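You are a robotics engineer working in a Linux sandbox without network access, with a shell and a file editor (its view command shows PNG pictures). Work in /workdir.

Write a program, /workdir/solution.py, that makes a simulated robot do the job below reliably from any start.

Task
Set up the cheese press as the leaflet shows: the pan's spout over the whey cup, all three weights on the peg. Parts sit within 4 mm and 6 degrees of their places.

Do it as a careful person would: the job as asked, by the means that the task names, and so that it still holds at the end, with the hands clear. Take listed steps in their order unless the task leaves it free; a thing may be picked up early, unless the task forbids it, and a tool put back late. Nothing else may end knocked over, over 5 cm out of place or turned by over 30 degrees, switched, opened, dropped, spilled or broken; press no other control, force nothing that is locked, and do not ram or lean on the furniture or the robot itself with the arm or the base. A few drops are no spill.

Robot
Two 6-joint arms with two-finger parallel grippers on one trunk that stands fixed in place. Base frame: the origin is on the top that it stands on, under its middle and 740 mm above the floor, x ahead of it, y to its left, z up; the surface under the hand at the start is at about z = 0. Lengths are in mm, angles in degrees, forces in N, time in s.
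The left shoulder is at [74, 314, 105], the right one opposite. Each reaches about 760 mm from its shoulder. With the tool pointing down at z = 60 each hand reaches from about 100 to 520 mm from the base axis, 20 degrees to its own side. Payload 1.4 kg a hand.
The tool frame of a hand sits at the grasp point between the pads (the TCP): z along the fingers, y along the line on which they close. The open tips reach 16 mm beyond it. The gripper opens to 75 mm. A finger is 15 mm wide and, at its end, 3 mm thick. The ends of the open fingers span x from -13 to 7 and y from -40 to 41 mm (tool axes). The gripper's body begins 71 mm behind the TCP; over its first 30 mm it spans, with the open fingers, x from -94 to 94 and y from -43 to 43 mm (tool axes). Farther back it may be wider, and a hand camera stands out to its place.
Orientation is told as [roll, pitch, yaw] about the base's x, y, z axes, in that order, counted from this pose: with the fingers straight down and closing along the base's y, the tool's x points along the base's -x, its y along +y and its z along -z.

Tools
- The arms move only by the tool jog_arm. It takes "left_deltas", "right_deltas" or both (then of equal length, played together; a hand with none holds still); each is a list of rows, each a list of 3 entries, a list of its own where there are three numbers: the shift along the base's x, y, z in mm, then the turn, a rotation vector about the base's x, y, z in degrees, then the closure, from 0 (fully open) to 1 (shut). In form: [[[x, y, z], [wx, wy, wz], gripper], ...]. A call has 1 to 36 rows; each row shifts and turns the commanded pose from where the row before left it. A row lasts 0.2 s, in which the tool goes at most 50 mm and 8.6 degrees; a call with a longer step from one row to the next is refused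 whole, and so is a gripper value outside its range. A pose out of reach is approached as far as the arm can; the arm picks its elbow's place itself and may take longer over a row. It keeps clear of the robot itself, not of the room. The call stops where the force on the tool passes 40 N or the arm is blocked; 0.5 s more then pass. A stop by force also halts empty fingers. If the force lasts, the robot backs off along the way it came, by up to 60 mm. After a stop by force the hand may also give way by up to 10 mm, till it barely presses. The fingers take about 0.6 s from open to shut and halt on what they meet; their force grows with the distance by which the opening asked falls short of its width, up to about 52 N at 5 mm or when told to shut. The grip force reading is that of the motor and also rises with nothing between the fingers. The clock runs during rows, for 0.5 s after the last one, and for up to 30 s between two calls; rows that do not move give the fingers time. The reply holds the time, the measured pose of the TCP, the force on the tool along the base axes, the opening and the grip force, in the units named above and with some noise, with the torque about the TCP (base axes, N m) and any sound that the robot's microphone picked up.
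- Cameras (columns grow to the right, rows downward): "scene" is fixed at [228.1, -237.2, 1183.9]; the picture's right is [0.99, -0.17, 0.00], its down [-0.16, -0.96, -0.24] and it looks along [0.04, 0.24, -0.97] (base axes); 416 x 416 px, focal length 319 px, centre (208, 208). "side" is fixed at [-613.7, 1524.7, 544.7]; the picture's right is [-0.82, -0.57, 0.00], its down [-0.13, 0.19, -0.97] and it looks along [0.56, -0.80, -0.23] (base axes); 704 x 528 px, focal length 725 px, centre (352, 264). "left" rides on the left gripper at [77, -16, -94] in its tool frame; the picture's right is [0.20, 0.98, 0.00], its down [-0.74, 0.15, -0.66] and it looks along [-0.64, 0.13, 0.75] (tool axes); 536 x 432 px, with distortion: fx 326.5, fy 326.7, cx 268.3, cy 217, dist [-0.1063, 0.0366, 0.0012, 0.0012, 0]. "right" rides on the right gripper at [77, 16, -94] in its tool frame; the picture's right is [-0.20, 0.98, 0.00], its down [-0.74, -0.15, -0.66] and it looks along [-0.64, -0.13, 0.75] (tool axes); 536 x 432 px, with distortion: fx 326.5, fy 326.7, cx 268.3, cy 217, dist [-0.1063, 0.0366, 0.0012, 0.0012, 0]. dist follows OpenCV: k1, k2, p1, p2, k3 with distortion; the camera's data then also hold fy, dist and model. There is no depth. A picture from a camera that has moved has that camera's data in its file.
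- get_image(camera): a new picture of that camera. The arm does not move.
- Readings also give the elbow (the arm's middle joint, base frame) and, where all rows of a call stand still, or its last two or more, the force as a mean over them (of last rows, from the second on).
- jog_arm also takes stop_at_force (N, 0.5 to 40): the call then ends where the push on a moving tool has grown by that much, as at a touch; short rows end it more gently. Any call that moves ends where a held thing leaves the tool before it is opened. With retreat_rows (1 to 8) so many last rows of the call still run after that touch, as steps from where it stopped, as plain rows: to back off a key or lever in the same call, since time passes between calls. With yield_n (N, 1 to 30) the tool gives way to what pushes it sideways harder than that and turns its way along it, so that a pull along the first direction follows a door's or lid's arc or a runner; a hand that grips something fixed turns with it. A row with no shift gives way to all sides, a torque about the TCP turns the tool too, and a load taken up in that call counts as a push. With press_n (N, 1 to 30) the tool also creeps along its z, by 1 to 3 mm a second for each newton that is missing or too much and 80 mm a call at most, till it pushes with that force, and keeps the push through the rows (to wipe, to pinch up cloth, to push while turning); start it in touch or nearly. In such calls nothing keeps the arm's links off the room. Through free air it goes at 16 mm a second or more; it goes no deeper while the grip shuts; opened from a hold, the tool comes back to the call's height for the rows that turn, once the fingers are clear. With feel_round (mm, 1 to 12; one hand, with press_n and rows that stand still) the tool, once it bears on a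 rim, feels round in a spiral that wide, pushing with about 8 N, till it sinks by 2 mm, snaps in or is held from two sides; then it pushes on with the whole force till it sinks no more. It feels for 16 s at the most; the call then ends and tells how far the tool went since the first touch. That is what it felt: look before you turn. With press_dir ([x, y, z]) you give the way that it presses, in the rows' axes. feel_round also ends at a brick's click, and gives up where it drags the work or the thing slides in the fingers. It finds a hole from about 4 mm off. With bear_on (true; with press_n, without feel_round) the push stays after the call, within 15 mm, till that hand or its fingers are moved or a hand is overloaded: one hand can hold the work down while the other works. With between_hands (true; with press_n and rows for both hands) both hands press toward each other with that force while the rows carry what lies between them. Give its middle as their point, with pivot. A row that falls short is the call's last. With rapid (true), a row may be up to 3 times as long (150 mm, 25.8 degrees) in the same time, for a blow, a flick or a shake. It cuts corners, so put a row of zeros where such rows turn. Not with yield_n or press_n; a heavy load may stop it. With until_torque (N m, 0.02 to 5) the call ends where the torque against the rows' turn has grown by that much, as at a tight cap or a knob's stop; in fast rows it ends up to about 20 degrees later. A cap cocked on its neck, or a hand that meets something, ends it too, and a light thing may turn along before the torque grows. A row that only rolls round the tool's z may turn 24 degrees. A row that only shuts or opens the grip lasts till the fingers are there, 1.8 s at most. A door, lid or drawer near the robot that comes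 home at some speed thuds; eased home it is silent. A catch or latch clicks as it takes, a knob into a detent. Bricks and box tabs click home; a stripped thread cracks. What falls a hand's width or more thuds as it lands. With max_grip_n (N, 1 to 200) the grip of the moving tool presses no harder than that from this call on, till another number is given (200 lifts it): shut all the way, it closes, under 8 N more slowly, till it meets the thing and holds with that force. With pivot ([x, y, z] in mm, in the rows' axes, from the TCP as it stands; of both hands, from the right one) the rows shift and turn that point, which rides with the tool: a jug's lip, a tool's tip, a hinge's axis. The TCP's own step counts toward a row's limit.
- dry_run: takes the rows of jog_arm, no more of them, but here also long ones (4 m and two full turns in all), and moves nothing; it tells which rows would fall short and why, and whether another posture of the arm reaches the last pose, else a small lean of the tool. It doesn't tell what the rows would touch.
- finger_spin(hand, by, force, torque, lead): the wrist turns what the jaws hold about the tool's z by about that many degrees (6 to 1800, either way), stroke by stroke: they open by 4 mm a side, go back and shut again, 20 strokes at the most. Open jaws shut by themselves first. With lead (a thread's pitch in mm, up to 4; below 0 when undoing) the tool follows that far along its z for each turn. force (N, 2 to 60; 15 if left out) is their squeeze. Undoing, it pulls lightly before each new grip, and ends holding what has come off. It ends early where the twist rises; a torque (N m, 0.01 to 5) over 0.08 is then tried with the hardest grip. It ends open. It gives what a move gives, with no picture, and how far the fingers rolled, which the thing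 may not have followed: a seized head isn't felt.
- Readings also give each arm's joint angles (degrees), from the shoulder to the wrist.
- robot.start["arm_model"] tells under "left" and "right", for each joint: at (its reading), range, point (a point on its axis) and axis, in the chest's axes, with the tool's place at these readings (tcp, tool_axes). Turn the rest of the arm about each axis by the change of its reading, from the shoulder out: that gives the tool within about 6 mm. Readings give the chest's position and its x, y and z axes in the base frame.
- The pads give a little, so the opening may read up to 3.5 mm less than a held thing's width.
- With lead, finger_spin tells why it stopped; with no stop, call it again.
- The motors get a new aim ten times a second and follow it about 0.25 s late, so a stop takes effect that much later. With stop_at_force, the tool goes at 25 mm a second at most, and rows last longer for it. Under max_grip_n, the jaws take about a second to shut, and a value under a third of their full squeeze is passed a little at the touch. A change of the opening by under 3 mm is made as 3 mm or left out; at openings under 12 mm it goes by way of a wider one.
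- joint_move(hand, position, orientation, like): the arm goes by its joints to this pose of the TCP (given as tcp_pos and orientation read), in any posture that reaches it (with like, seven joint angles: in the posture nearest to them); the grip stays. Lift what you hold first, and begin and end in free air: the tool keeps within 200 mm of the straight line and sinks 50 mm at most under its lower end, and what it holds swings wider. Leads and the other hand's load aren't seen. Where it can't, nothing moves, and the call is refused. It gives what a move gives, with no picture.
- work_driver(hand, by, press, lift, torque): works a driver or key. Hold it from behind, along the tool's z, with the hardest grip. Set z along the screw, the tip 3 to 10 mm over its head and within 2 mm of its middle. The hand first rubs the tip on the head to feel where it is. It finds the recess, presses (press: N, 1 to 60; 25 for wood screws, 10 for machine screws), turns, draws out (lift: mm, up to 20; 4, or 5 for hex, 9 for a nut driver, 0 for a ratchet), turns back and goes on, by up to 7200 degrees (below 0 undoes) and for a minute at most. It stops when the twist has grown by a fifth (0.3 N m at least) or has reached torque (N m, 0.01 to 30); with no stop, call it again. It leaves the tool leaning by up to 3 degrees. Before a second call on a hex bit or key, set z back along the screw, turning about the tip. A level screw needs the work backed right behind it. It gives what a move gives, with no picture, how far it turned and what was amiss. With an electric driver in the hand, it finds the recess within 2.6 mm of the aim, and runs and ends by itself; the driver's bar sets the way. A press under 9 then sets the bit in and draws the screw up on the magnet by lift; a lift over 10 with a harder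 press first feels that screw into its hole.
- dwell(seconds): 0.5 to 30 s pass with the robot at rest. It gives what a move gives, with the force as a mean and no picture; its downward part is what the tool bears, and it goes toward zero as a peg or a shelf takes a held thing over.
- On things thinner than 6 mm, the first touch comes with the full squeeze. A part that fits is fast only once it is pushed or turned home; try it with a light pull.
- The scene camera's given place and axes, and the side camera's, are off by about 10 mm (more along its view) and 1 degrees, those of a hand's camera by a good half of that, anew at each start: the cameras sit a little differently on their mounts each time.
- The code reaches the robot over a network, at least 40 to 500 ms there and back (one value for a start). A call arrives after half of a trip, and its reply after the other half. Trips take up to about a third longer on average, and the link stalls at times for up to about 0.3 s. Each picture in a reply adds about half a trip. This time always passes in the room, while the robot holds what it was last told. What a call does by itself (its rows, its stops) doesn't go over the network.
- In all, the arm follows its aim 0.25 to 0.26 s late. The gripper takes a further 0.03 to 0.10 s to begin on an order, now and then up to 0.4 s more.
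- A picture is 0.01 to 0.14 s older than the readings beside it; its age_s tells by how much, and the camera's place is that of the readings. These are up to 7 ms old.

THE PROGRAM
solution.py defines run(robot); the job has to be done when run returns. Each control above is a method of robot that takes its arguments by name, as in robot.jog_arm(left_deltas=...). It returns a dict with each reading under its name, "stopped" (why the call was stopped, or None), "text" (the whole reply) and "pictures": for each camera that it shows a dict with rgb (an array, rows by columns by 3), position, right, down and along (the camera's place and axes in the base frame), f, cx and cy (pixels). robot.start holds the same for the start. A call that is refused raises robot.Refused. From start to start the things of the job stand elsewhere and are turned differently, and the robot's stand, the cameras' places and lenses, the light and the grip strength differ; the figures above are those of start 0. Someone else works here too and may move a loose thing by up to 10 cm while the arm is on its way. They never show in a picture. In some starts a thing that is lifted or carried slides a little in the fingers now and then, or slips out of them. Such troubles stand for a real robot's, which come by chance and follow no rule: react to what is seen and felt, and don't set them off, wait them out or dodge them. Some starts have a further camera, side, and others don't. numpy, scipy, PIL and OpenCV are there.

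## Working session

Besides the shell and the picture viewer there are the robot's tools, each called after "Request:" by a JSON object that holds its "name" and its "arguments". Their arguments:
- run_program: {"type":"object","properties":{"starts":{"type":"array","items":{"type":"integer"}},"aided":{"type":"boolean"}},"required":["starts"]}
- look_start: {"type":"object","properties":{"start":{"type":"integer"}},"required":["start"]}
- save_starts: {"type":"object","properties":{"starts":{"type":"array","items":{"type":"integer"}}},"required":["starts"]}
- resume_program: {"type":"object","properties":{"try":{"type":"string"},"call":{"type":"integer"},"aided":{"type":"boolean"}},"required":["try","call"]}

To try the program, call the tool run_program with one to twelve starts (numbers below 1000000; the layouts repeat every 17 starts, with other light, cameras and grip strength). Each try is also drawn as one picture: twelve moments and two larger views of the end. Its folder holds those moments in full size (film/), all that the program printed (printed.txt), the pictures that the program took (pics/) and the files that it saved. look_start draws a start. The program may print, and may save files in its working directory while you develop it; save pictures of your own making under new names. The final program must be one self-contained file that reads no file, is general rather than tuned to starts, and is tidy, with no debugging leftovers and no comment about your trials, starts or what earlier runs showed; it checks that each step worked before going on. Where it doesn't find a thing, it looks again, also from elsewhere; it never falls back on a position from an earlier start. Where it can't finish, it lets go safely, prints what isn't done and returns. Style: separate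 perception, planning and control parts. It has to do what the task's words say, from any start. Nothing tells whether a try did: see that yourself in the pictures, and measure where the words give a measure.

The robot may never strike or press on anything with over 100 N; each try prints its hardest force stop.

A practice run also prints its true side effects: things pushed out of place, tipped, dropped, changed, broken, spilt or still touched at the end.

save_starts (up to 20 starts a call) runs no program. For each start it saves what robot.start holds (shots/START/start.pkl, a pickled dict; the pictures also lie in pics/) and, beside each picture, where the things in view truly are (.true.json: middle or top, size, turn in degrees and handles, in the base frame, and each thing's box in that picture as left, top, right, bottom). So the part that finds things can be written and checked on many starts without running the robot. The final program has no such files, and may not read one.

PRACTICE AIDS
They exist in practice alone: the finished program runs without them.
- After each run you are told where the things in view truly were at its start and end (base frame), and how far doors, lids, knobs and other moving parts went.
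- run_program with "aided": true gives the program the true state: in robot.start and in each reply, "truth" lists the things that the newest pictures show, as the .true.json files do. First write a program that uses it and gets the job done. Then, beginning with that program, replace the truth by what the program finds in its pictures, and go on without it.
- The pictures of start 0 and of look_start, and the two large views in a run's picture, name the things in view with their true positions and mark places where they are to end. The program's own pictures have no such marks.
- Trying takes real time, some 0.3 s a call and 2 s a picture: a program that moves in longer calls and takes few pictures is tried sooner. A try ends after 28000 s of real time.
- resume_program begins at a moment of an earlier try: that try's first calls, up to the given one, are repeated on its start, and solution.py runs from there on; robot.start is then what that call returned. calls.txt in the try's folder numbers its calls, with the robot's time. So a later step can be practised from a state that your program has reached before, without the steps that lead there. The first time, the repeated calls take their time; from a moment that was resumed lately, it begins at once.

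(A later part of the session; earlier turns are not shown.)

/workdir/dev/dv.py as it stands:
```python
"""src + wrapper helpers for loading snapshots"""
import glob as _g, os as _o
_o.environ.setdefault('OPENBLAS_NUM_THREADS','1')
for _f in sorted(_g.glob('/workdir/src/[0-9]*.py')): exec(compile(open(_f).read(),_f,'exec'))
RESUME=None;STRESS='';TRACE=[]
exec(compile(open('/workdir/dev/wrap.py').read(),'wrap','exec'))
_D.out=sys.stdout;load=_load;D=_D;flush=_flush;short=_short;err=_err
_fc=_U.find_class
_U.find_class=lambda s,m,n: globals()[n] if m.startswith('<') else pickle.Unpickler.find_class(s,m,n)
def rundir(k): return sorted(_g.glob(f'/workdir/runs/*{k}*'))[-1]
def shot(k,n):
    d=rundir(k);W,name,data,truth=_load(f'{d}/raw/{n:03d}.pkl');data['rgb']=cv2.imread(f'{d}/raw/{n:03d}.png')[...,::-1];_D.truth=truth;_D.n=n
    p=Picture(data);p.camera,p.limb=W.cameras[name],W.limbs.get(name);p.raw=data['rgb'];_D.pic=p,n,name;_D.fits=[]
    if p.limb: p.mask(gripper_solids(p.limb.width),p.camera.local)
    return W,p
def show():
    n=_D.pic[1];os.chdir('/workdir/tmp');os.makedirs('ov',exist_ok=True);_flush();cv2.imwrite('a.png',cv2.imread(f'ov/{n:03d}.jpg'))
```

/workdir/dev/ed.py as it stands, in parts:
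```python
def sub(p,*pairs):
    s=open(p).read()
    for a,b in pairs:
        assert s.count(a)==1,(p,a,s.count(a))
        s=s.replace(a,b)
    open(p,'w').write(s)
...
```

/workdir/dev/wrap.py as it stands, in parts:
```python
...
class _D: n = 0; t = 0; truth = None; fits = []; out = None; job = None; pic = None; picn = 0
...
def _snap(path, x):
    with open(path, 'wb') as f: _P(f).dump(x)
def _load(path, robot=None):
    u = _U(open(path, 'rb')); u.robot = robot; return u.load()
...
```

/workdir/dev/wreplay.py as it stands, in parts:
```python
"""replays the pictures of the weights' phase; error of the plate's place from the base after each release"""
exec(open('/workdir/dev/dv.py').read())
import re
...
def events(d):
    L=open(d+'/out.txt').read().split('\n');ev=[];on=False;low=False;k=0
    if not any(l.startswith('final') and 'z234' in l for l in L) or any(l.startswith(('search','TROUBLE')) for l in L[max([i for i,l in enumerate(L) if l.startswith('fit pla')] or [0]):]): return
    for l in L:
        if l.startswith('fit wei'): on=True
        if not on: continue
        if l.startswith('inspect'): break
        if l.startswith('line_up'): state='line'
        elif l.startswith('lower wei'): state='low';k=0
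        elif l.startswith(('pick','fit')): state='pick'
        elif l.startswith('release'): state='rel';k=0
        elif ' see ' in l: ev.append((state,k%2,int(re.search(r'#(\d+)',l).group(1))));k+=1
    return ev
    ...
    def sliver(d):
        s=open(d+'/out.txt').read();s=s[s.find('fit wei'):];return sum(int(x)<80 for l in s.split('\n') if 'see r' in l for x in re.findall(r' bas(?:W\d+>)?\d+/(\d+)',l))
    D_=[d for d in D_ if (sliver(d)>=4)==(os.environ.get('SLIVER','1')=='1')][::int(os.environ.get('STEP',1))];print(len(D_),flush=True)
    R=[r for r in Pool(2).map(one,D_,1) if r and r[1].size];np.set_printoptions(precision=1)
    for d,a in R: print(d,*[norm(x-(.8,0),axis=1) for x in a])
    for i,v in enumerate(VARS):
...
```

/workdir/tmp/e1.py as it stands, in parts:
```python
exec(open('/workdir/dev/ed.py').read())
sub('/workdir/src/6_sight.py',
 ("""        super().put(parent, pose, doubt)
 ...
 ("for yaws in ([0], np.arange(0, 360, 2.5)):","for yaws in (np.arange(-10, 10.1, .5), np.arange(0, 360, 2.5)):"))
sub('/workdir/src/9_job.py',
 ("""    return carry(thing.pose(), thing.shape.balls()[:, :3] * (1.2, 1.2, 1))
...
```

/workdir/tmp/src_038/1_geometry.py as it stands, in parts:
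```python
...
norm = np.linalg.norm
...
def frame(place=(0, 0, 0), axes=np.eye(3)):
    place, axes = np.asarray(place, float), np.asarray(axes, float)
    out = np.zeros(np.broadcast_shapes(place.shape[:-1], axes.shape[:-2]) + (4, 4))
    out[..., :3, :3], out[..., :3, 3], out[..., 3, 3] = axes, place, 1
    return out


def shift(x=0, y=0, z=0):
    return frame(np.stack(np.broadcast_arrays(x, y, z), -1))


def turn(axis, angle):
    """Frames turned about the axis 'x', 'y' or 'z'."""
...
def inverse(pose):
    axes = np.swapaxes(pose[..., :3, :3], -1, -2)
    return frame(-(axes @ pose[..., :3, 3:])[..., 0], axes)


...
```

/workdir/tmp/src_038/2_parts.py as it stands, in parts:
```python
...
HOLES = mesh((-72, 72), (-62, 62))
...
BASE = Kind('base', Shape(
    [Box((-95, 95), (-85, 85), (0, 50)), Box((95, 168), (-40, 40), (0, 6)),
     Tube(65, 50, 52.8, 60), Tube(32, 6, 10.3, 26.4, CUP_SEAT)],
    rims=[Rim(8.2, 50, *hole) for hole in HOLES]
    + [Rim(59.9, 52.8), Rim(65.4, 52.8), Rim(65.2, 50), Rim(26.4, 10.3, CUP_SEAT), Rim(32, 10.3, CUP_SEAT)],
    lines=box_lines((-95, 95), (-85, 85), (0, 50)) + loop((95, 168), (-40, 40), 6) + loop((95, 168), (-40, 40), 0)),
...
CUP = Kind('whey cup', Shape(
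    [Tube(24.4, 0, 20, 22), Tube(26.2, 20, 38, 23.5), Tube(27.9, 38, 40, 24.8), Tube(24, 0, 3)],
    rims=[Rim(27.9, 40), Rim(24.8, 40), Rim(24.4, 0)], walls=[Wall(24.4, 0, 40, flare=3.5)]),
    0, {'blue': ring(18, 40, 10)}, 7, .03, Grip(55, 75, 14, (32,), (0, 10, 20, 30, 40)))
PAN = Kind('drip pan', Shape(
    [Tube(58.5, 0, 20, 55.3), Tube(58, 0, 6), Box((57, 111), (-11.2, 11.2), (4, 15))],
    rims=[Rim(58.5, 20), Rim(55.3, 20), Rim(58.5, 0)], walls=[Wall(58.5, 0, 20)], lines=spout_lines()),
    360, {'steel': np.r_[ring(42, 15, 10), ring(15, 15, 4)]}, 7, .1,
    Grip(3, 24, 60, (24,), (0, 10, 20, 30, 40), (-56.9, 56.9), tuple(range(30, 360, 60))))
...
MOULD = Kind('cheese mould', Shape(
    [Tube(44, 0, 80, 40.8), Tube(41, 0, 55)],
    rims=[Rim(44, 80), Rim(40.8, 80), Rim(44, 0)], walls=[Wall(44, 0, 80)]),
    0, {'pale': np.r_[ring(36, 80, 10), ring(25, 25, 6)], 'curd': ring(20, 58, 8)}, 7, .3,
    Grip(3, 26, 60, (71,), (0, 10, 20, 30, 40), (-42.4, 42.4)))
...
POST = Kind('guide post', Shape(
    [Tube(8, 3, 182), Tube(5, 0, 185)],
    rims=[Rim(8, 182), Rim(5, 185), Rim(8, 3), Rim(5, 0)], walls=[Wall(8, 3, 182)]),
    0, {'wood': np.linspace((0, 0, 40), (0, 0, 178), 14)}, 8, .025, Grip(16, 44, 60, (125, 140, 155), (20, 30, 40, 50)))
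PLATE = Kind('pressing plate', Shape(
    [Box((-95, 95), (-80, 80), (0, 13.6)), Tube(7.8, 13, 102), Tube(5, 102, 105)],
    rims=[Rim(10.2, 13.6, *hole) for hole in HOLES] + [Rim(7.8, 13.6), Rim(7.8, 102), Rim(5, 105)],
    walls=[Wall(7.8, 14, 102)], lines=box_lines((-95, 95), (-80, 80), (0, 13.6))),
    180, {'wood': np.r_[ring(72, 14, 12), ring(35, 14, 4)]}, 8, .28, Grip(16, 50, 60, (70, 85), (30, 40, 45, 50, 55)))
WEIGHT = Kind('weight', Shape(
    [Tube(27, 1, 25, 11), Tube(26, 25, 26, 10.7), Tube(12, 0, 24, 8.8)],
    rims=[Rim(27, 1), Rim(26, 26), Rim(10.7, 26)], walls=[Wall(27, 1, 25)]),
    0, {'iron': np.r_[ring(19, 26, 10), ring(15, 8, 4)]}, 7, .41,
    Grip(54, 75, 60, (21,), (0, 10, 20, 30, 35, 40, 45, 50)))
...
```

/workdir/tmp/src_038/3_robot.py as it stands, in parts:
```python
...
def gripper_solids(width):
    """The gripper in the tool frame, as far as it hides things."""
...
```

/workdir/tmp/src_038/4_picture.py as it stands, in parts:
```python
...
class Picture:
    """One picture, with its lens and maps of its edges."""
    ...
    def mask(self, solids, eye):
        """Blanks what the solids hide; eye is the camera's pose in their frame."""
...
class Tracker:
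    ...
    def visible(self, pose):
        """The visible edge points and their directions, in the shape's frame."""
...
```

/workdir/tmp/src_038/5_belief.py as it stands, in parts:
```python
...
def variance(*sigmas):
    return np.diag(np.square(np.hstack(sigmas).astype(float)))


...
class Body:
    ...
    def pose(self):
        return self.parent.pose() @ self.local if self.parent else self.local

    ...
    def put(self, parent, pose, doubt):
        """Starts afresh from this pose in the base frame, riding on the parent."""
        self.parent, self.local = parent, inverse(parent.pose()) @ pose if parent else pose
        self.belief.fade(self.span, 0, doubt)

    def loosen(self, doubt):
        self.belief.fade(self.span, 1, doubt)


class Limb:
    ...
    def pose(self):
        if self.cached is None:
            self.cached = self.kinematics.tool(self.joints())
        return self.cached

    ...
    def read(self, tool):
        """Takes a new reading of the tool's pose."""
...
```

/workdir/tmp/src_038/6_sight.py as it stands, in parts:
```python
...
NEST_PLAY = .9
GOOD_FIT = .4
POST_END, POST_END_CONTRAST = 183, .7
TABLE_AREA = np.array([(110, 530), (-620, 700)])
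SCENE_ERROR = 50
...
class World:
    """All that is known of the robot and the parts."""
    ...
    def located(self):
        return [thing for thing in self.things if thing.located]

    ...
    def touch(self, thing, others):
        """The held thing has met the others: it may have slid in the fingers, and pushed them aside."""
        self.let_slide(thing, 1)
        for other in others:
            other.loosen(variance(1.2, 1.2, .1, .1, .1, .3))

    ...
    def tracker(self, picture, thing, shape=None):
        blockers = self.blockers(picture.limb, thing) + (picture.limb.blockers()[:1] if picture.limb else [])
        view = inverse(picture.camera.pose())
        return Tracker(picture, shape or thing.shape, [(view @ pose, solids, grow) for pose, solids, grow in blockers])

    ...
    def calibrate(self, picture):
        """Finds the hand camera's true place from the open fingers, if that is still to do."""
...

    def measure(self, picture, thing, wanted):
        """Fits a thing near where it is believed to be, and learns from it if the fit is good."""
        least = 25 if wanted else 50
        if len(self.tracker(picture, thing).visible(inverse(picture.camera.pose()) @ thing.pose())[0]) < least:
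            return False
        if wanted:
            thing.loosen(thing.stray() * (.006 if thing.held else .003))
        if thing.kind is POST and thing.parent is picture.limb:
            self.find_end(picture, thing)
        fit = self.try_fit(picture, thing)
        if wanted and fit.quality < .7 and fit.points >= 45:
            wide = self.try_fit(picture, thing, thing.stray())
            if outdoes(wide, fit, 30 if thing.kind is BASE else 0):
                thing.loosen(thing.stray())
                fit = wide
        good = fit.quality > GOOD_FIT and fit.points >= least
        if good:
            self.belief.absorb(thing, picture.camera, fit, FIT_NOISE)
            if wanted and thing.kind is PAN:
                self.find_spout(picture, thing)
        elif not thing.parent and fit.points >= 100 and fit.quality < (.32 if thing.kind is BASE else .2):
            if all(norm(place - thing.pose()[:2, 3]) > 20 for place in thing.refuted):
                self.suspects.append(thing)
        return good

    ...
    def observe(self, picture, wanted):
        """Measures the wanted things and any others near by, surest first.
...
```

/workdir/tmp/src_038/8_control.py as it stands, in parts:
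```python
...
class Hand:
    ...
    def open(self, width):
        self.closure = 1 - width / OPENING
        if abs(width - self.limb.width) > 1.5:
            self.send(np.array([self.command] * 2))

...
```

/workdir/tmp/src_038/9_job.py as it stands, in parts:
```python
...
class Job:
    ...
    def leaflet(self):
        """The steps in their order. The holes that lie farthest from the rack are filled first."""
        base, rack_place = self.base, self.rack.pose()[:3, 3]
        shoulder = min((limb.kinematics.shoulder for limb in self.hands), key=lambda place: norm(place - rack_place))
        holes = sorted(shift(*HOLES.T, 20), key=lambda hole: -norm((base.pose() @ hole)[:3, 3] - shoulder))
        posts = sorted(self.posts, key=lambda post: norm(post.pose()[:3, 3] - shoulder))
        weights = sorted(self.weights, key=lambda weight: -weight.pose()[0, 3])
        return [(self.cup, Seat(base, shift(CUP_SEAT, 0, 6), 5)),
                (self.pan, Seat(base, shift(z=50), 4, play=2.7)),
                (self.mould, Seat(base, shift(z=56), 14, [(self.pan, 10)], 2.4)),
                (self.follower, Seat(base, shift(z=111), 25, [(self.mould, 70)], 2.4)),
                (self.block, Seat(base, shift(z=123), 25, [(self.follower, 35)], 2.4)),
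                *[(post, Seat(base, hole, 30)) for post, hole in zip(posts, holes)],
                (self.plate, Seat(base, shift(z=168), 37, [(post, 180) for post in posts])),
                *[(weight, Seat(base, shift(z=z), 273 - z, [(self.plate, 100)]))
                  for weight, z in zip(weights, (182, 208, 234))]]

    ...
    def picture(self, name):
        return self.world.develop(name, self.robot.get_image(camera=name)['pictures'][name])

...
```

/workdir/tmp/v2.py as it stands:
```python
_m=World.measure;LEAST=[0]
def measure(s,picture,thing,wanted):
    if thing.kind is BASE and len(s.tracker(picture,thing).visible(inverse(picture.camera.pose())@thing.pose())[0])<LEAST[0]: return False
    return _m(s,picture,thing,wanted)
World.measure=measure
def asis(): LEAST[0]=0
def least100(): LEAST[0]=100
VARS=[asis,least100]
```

```bash
cd /workdir; python3 - <<'EOF'
import json,glob,numpy as np
fs=sorted(glob.glob('runs/038_start1135/pics/*.json'),key=lambda f:int(f.split('/')[-1].split('_')[0]))
for f in fs:
    n=int(f.split('/')[-1].split('_')[0])
    if n>=560:
        j=json.load(open(f));print(f.split('/')[-1][:-5],np.round(j['position'],1),end=' | ')
print(j)
EOF
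ls shots | tail -3
```

```text
564_left [131.5 237.2 199. ] | 565_right [181.4 -69.9 269.3] | 570_left [214.5 318.1 151.3] | 575_left [224.3 338.9 126.2] | 581_left [232.9 353.4 138.3] | 588_left [251.4 203.9 308.7] | 589_right [ 145.  -100.4  341.3] | 594_left [252.1 206.3 307. ] | 595_right [ 145.  -100.3  341.3] | 601_left [249.3 206.2 306.3] | 602_right [ 144.9 -100.3  341.4] | 603_left [249.4 206.1 306.4] | 604_right [ 144.9 -100.2  341.5] | 605_left [249.4 206.1 306.4] | 606_right [ 144.9 -100.2  341.5] | 621_left [250.1 205.7 260. ] | 622_right [144.5 -99.9 341.6] | 628_left [237.9 229.5 292.8] | 629_right [144.5 -99.9 341.6] | 634_left [315.2 269.9 104.5] | 637_left [334.3 272.6  76.4] | 645_left [356.5 276.5  92.3] | 650_left [215.1 163.2 336.1] | 651_right [ 154.9 -123.   369.4] | 654_left [214.9 160.9 330.1] | 655_right [ 154.9 -123.1  369.4] | 675_left [215.6 162.4 229.8] | 676_right [ 154.9 -123.3  369.2] | 685_left [214.4 164.3 230.7] | 686_right [ 154.9 -123.4  369.1] | 692_left [192.8 180.3 261.4] | 693_right [ 154.9 -123.5  369.1] | 697_left [294.3 372.8 102.4] | 700_left [310.3 377.4  77.8] | 708_left [331.9 380.4  89.8] | 712_left [212.7 162.8 332.1] | 713_right [ 154.8 -123.7  369.2] | 714_left [212.6 162.8 332.1] | 715_right [ 154.8 -123.7  369.2] | 734_left [212.3 163.5 252.7] | 735_right [ 154.7 -123.8  369.2] | 738_left [212.4 165.2 253.5] | 739_right [ 154.4 -123.6  369.3] | 745_left [187.8 181.2 286.3] | 746_right [ 154.4 -123.6  369.4] | 750_left [145.4 375.7 106. ] | 755_left [161.7 366.1  75.5] | 762_left [176.1 355.5  88.6] | 765_left [214.8 161.4 329.2] | 766_right [ 154.2 -123.7  369.5] | 771_left [214.1 163.2 328.4] | 772_right [ 154.2 -123.7  369.6] | 787_left [214.3 163.3 280.5] | 788_right [ 154.1 -123.7  369.7] | 797_left [213.7 164.8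 279.5] | 798_right [ 154.1 -123.7  369.8] | 804_left [191.3 181.8 313.1] | 805_right [ 154.1 -123.7  369.8] | 810_left [ 65.2 116.9 327.6] | 815_right [ 126.2 -107.5  267.6] | {'position': [126.2, -107.5, 267.6], 'right': [-0.295, 0.6298, 0.7185], 'down': [0.7079, -0.361, 0.607], 'along': [0.6418, 0.6878, -0.3394], 'f': 326.5, 'cx': 268.3, 'cy': 217.0, 'fy': 326.7, 'dist': [-0.1063, 0.0366, 0.0012, 0.0012, 0], 'model': 'radial', 'age_s': 0.019}
7
8
9
```

Request:
{"name": "save_starts", "arguments": {"starts": [1135]}}

```text
shots/1135: start.pkl, pics/000_scene.true.json, pics/000_right.true.json, pics/000_left.true.json, pics/000_side.true.json
```

```bash
cd /workdir; cat > tmp/t5.py <<'EOF'
exec(open('/workdir/dev/dv.py').read())
import json
_log=lambda *a:None
np.set_printoptions(precision=1)
st=pickle.load(open('/workdir/shots/1135/start.pkl','rb'));d='/workdir/runs/038_start1135/pics/'
fs=sorted(_g.glob(d+'*.json'),key=lambda f:int(f.split('/')[-1].split('_')[0]));num=lambda f:int(f.split('/')[-1].split('_')[0])
def pic(W,f):
    data=json.load(open(f));name=f.split('_')[-1][:-5];data['rgb']=cv2.imread(f[:-5]+'.png')[...,::-1]
    p=Picture(data);p.camera,p.limb=W.cameras[name],W.limbs.get(name)
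    p.limb.read(p.told_pose@inverse(p.limb.told_mount));p.mask(gripper_solids(p.limb.width),p.camera.local);_D.pic=p,0,name;_D.fits=[];return p
W=World(st);B=W.add(BASE);B.put(None,frame((324.2,103,0))@turn('z',-101),variance(.3,.3,.1,.03,.03,.3));B.located=True
for f in [f for f in fs if 7<num(f)<60 and 'scene' not in f]:
    p=pic(W,f);W.calibrate(p);W.observe(p,[B]);print(num(f),_D.words and _D.words[0][1],end=' ')
def add(k,pose,sd=.7):
    t=W.add(k);t.put(B,B.pose()@pose,variance(sd,sd,.3,.3,.3,.5));t.located=True;return t
add(CUP,shift(128,0,6));add(PAN,shift(z=50));add(MOULD,shift(z=56))
for h in HOLES: add(POST,shift(*h,20),.3)
P=add(PLATE,shift(z=168),2);print()
ws=[]
for f in [f for f in fs if num(f)>=628 and ('right' in f or num(f)>805)]:
    n=num(f)
    for m,z in((693,182),(746,208),(805,234)):
        if n==m: ws.append(add(WEIGHT,shift(z=z),2))
    if n in(676,686,735,739,788,798): W.touch(P,[P]+ws)if 0 else [t.loosen(variance(1.2,1.2,.1,.1,.1,.3)) for t in [P]]
    p=pic(W,f);W.observe(p,[P,B]);rel=lambda t:(inverse(B.pose())@t.pose())[:2,3]@B.pose()[:2,:2].T
    print(n,'plate',rel(P),*[rel(w) for w in ws],'from cam',(inverse(p.camera.pose())@P.pose())[:3,3]@p.camera.pose()[:3,:3].T,*[w for t,w in _D.words])
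EOF
python3 tmp/t5.py
```

```text
8 [] 10 [] 14 bas69/494d20 17 bas69/447d3 21 bas70/606d6 29 bas59/682d13 33 bas62/600d4 36 bas57/560d4 43 [] 48 [] 56 [] 
629 plate [0.2 0.3] from cam [ 186.5  203.2 -179.7] bas43/186d3 pla72/243d1 pan62/163d1 cup75/103d1
651 plate [ 2.  -1.7] from cam [ 177.9  227.8 -211.1] bas47/74d2 plaW18>73/250d4 pan42/100d0
655 plate [ 2.2 -1.6] from cam [ 177.9  227.8 -211.3] bas44/82d0 pla72/250d0 pan45/101d0
676 plate [ 2.2 -1.7] from cam [ 177.8  228.  -211.3] bas41/83d0 pla52/249d0 pan43/100d0
686 plate [ 1.9 -1.1] from cam [ 177.3  228.8 -211.3] bas44/84d0 pla51/250d1 pan48/101d0
693 plate [ 1.5 -0.9] [-1.8 -3.1] from cam [ 176.8  229.1 -211.4] bas41/86d0 pla64/233d1 pan45/99d0 wei61/109d4
713 plate [ 1.3 -0.8] [-1.8 -3.1] from cam [ 176.8  229.6 -211.6] bas42/87d0 pla68/234d0 pan45/99d0 wei70/109d0
715 plate [ 1.3 -0.8] [-1.8 -3.1] from cam [ 176.8  229.7 -211.6] bas40/87d0 pla68/234d0 pan48/99d0 wei69/109d0
735 plate [ 0.9 -0.7] [-1.9 -3. ] from cam [ 176.5  230.  -211.6] ~bas39/87d0 pla56/234d0 pan43/95d0 wei43/109d0
739 plate [ 0.8 -0.6] [-1.9 -3. ] from cam [ 176.1  230.3 -211.7] bas40/84d0 pla56/233d1 pan42/96d0 wei43/109d0
746 plate [ 0.8 -0.6] [-1.8 -2.8] [-2.1 -3.2] from cam [ 176.2  230.  -212. ] bas41/86d0 pla69/203d0 pan44/96d0 wei48/109d4 ~wei93/44d0
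766 plate [ 0.8 -0.6] [-1.7 -2.8] [-2.2 -3.4] from cam [ 176.4  230.  -212.1] bas42/86d0 pla66/202d0 pan42/94d0 wei52/109d0
772 plate [ 0.8 -0.6] [-1.7 -2.8] [-2.2 -3.5] from cam [ 176.5  230.  -212.2] bas42/84d0 pla67/201d0 pan43/94d0 wei55/109d0
788 plate [ 0.9 -0.7] [-1.7 -2.8] [-2.2 -3.5] from cam [ 176.5  230.1 -212.4] bas42/81d0 pla62/201d0 pan41/94d0 ~wei29/109d0
798 plate [ 0.8 -0.3] [-1.7 -2.8] [-2.2 -3.5] from cam [ 176.4  230.5 -212.5] bas43/83d0 pla63/199d0 pan42/94d0 ~wei30/109d1
805 plate [ 0.8 -0.4] [-1.5 -2.7] [-2.  -3.1] [-1.9 -2.8] from cam [ 176.4  230.4 -212.8] bas41/84d0 pla71/188d0 pan43/92d0 wei42/109d3 wei53/57d1
810 plate [1.  0.6] [-1.4 -2.4] [-1.7 -2.5] [0.2 0.8] from cam [ 266.5  -15.  -155.9] bas62/177d3 pla76/199d4 pan70/138d1 wei50/66d5 ~wei21/59d1 ~wei19/63d1 pos65/59d0
815 plate [0.4 1.2] [-1.4 -2.3] [-1.7 -2.4] [0.2 1.2] from cam [ 203.   212.8 -109.8] bas44/361d4 pla72/200d3 pan65/145d1 ~wei31/90d1 ~wei17/72d1 ~wei19/64d0 cup75/109d1 pos66/70d0
```

```bash
cd /workdir; python3 - <<'EOF'
s=open('/workdir/tmp/t5.py').read()
head,tail=s.split("P=add(PLATE")
new=head+'''
last=None
for f in [f for f in fs if 330<num(f)<610 and 'right' in f]:
    pos=np.array(json.load(open(f))['position'])
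    if last is not None and norm(pos-last)<5: continue
    last=pos;p=pic(W,f);W.observe(p,[B]);print(num(f),*[w for t,w in _D.words])
P=add(PLATE,shift(z=168),2)
for f in [f for f in fs if num(f)==629]:
  for _ in range(3): p=pic(W,f);W.observe(p,[P,B]);print(num(f),*[w for t,w in _D.words],(inverse(B.pose())@P.pose())[:2,3]@B.pose()[:2,:2].T)
_snap('/workdir/tmp/w1135.pkl',W)
'''
open('/workdir/tmp/t5a.py','w').write(new)
head=s.split("W=World(st)")[0]
open('/workdir/tmp/t5b.py','w').write(head+'''
exec(open(os.environ['VAR']).read())
for v in VARS:
  v();print(v.__name__);W=_load('/workdir/tmp/w1135.pkl');B=W.things[0];P=W.things[-1]
  for f in [f for f in fs if num(f)>630 and 'right' in f]:
    n=num(f)
    if n in(676,686,735,739,788,798): W.touch(P,[P]) if 0 else P.loosen(variance(1.2,1.2,.1,.1,.1,.3))
    if n in(693,746,805): B.loosen(variance(.5, .5, .02, .01, .01, .2))
    p=pic(W,f);W.observe(p,[P,B]);rel=lambda t:(inverse(B.pose())@t.pose())[:2,3]@B.pose()[:2,:2].T
    print(' ',n,'plate',rel(P),*[w for t,w in _D.words])
    if n==655: _D.pic[0].raw=cv2.imread(f[:-5]+'.png')[...,::-1];show()
''')
EOF
python3 tmp/t5a.py; VAR=tmp/v2.py python3 tmp/t5b.py
```

```text
8 [] 10 [] 14 bas69/494d20 17 bas69/447d3 21 bas70/606d6 29 bas59/682d13 33 bas62/600d4 36 bas57/560d4 43 [] 48 [] 56 [] 355 bas49/294d5 pan71/159d1 mou41/113d1 cup77/134d1 pos56/94d2
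363 bas48/377d7 pan69/192d1 mou61/71d1 cup71/117d0 ~pos5/71d0
367 bas55/212d1 pan67/134d0 mou43/111d1 cup74/120d1 pos62/80d0
416 bas46/414d4 pan74/174d1 mou53/187d1 cup77/104d0 pos66/60d0 pos43/69d0
424 bas51/211d1 pan70/215d1 mou55/179d1 pos64/67d0 pos56/65d0
428 bas47/348d2 pan65/167d1 mou53/137d0 cup73/64d0 pos66/92d0 pos68/61d1
477 bas50/296d5 pan66/189d1 mou57/163d1 cup77/114d0 pos42/80d1
486 bas51/261d1 pan53/164d0 mou44/95d0 cup53/64d0 pos57/61d0 ~pos86/49d0
490 bas44/410d1 pan71/229d0 mou70/151d0 cup76/99d0 pos58/64d0
533 bas52/264d2 pan71/200d1 mou54/152d0 cup71/60d0 pos72/57d0 pos69/74d1
544 bas56/188d1 pan63/162d1 mou50/150d0 pos63/67d0 pos66/83d0 ~pos32/54d0
589 bas40/200d1 pan64/180d1 ~mou26/147d0 cup72/104d0 pos46/53d0 pos55/55d0
629 bas42/184d1 pla73/242d1 pan62/165d1 cup74/103d0 [0.2 0.6]
629 bas43/182d1 pla73/243d0 pan63/164d0 cup74/104d0 [0.3 0.6]
629 bas43/182d0 pla73/243d0 pan63/164d0 cup74/104d0 [0.3 0.6]
asis
  651 plate [ 1.7 -1.9] bas46/79d3 plaW19>73/251d4 pan43/104d0
  655 plate [ 1.7 -2. ] bas42/85d0 pla73/251d0 pan45/101d0
  676 plate [ 1.7 -2. ] bas40/85d0 pla52/250d0 pan44/103d0
  686 plate [ 1.3 -1.4] bas42/88d0 pla52/249d1 pan46/102d0
  693 plate [ 1.  -1.1] bas40/87d0 pla60/251d1 pan44/105d0
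  713 plate [ 1.  -0.9] bas42/86d0 pla64/251d0 pan45/102d0
  715 plate [ 0.9 -0.8] bas41/87d0 pla64/251d0 pan48/102d0
  735 plate [ 0.5 -0.4] ~bas39/86d0 pla53/249d0 pan44/100d0
  739 plate [ 0.3 -0.1] ~bas39/86d1 pla53/248d1 pan43/99d0
  746 plate [ 0.5 -0.3] bas41/84d0 pla58/248d1 pan43/99d0
  766 plate [ 0.6 -0.3] bas42/84d0 pla55/249d0 pan43/99d0
  772 plate [ 0.6 -0.4] bas42/84d0 pla56/250d0 pan45/99d0
  788 plate [ 0.7 -0.4] bas42/83d0 pla52/249d0 pan43/99d0
  798 plate [ 0.5 -0.1] bas42/84d0 pla52/247d0 pan43/97d0
  805 plate [ 0.5 -0. ] bas42/83d0 pla56/248d0 pan42/95d0
  815 plate [-0.2  2.8] bas44/364d2 plaW21>56/223d4 pan62/149d0 cup74/109d0 pos66/70d0
least100
  651 plate [0.2 0.6] pla73/251d2 pan63/105d1
  655 plate [0.2 0.6] pla74/249d0 pan62/105d0
  676 plate [-0.   0.8] pla53/249d0 pan62/105d0
  686 plate [-0.4  1.4] pla52/247d1 pan60/106d0
  693 plate [-0.8  1.6] pla63/244d1 pan59/102d0
  713 plate [-0.9  1.7] pla66/244d0 pan60/101d0
  715 plate [-0.9  1.8] pla66/244d0 pan60/101d0
  735 plate [-1.3  2.1] pla54/242d0 pan62/101d0
  739 plate [-1.8  2.5] pla53/241d1 pan57/102d0
  746 plate [-1.7  2.4] pla59/239d0 pan61/101d0
  766 plate [-1.6  2.3] pla56/240d0 pan59/101d0
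  772 plate [-1.6  2.2] pla56/240d0 pan61/100d0
  788 plate [-1.6  2.2] pla53/239d0 pan62/101d0
  798 plate [-1.7  2.6] pla53/239d0 pan61/100d0
  805 plate [-1.7  2.6] pla57/239d0 pan60/99d0
  815 plate [-1.4  2.5] bas43/365d1 pla56/221d0 pan63/148d0 cup75/108d0 pos67/70d0
```

```bash
cd /workdir; cat > tmp/e2.py <<'EOF'
exec(open('/workdir/dev/ed.py').read())
sub('/workdir/src/6_sight.py',
 ("GOOD_FIT = .4\n","GOOD_FIT = .4\nSLIVER = 150\n"),
 ('''    def measure(self, picture, thing, wanted):
        """Fits a thing near where it is believed to be, and learns from it if the fit is good."""
        least = 25 if wanted else 50
        if len(self.tracker(picture, thing).visible(inverse(picture.camera.pose()) @ thing.pose())[0]) < least:
            return False
''','''    def points_shown(self, picture, thing):
        return len(self.tracker(picture, thing).visible(inverse(picture.camera.pose()) @ thing.pose())[0])

    def worth_fitting(self, picture, thing, least):
        """Whether enough of a thing shows. A sliver of the base misleads, and gives way to the parts on it."""
        count = self.points_shown(picture, thing)
        if thing.kind is BASE and least <= count < SLIVER:
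            return all(self.points_shown(picture, part) < 100 for part in self.located() if part.parent is thing)
        return count >= least

    def measure(self, picture, thing, wanted):
        """Fits a thing near where it is believed to be, and learns from it if the fit is good."""
        least = 25 if wanted else 50
        if not self.worth_fitting(picture, thing, least):
            return False
'''))
sub('/workdir/dev/wreplay.py',(" or any(l.startswith(('search','TROUBLE')) for l in L"," or any(l.startswith(('search',)) for l in L"),("norm(x-(.8,0),axis=1)","norm(x,axis=1)"),("sum(int(x)<80","sum(int(x)<150"))
EOF
python3 tmp/e2.py; cat > tmp/v2.py <<'EOF'
def asis(): globals()['SLIVER']=0
def new(): globals()['SLIVER']=150
VARS=[asis,new]
EOF
VAR=tmp/v2.py python3 tmp/t5b.py | tail -17; (time VAR=tmp/v2.py python3 dev/wreplay.py) > tmp/wreplay.txt 2>&1; cat tmp/wreplay.txt
```

```text
new
  651 plate [0.2 0.6] pla73/251d2 pan63/105d1
  655 plate [0.2 0.6] pla74/249d0 pan62/105d0
  676 plate [-0.   0.8] pla53/249d0 pan62/105d0
  686 plate [-0.4  1.4] pla52/247d1 pan60/106d0
  693 plate [-0.8  1.6] pla63/244d1 pan59/102d0
  713 plate [-0.9  1.7] pla66/244d0 pan60/101d0
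  715 plate [-0.9  1.8] pla66/244d0 pan60/101d0
  735 plate [-1.3  2.1] pla54/242d0 pan62/101d0
  739 plate [-1.8  2.5] pla53/241d1 pan57/102d0
  746 plate [-1.7  2.4] pla59/239d0 pan61/101d0
  766 plate [-1.6  2.3] pla56/240d0 pan59/101d0
  772 plate [-1.6  2.2] pla56/240d0 pan61/100d0
  788 plate [-1.6  2.2] pla53/239d0 pan62/101d0
  798 plate [-1.7  2.6] pla53/239d0 pan61/100d0
  805 plate [-1.7  2.6] pla57/239d0 pan60/99d0
  815 plate [-1.4  2.5] bas43/365d1 pla56/221d0 pan63/148d0 cup75/108d0 pos67/70d0
31
/019_start210 [1.3 2.  2.2] [1.3 1.6 1.9]
/019_start214 [0.8 1.2 1.9] [0.7 1.1 1.8]
/020_start204 [0.5] [2.2]
/021_start219 [0.8 0.7 0.5] [0.6 0.6 0.7]
/021_start220 [0.6 0.3 0.6] [1.3 0.1 0.3]
/021_start224 [0.4 1.1 0.4] [0.4 0.9 1.7]
/021_start225 [0.7 0.9 1. ] [0.7 0.9 1. ]
/022_start228 [0.9 0.9 0.7] [1.1 0.9 0.7]
/022_start230 [0.9 0.3 1.4] [0.9 1.1 2. ]
/022_start233 [1.5 1.4 1.2] [0.7 0.7 0.7]
/022_start234 [0.4 0.5 0.4] [0.4 0.5 0.5]
/023_start237 [0.8 1.1 1.2] [0.8 0.7 0.8]
/024_start244 [1.1 1.  1.6] [1.2 1.1 1.7]
027_start1002 [1.1 1.5 1.1] [0.9 1.  1.1]
027_start1015 [1.5 1.6 1.3] [1.5 1.6 1.2]
027_start1016 [1.3 0.1 0.9] [1.2 0.1 0.9]
027_start1017 [0.8 0.1 0.6] [0.9 0.2 0.6]
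027_start1019 [1.1 1.3 1.2] [1.1 1.1 1.1]
031_start1059 [0.2 0.5 0.5] [0.5 0.3 0.4]
031_start1077 [0.2 2.3 2.2] [0.2 1.8 1.5]
031_start1079 [1.1 0.7 1.7] [1.3 1.  1.7]
031_start1080 [1.5 0.9 0.2] [1.5 1.7 1.6]
031_start1083 [0.5 0.7 0.6] [0.3 0.6 0.2]
asis 67 mean [0.1 0.5] sd [0.56, 0.81]
new 67 mean [0.1 0.4] sd [0.59, 0.81]

real	6m29.851s
user	12m19.240s
sys	0m5.297s
```

```bash
cd /workdir; python3 - <<'EOF'
exec(open('/workdir/dev/ed.py').read())
sub('/workdir/src/9_job.py',("273 - z, [(self.plate, 100)]))","273 - z, [(self.plate, 100)], 2.7))"))
EOF
python3 dev/build.py final; python3 dev/lint.py | tail -3 | cut -c1-100; cp solution.py tmp/final_039.py; rm -rf tmp/src_039; cp -r src tmp/src_039; diff tmp/final_038.py solution.py
```

```text
2328 lines
unused def run
[(1730, 'def open(self, width):'), (1923, 'self.hands[limb].open(OPENING)'), (2322, "print(f'Stopped
769a770
> SLIVER = 150
1031a1033,1042
>     def points_shown(self, picture, thing):
>         return len(self.tracker(picture, thing).visible(inverse(picture.camera.pose()) @ thing.pose())[0])
> 
>     def worth_fitting(self, picture, thing, least):
>         """Whether enough of a thing shows. A sliver of the base misleads, and gives way to the parts on it."""
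>         count = self.points_shown(picture, thing)
>         if thing.kind is BASE and least <= count < SLIVER:
>             return all(self.points_shown(picture, part) < 100 for part in self.located() if part.parent is thing)
>         return count >= least
> 
1035c1046
<         if len(self.tracker(picture, thing).visible(inverse(picture.camera.pose()) @ thing.pose())[0]) < least:
---
>         if not self.worth_fitting(picture, thing, least):
1843c1854
<                 *[(weight, Seat(base, shift(z=z), 273 - z, [(self.plate, 100)]))
---
>                 *[(weight, Seat(base, shift(z=z), 273 - z, [(self.plate, 100)], 2.7))
```

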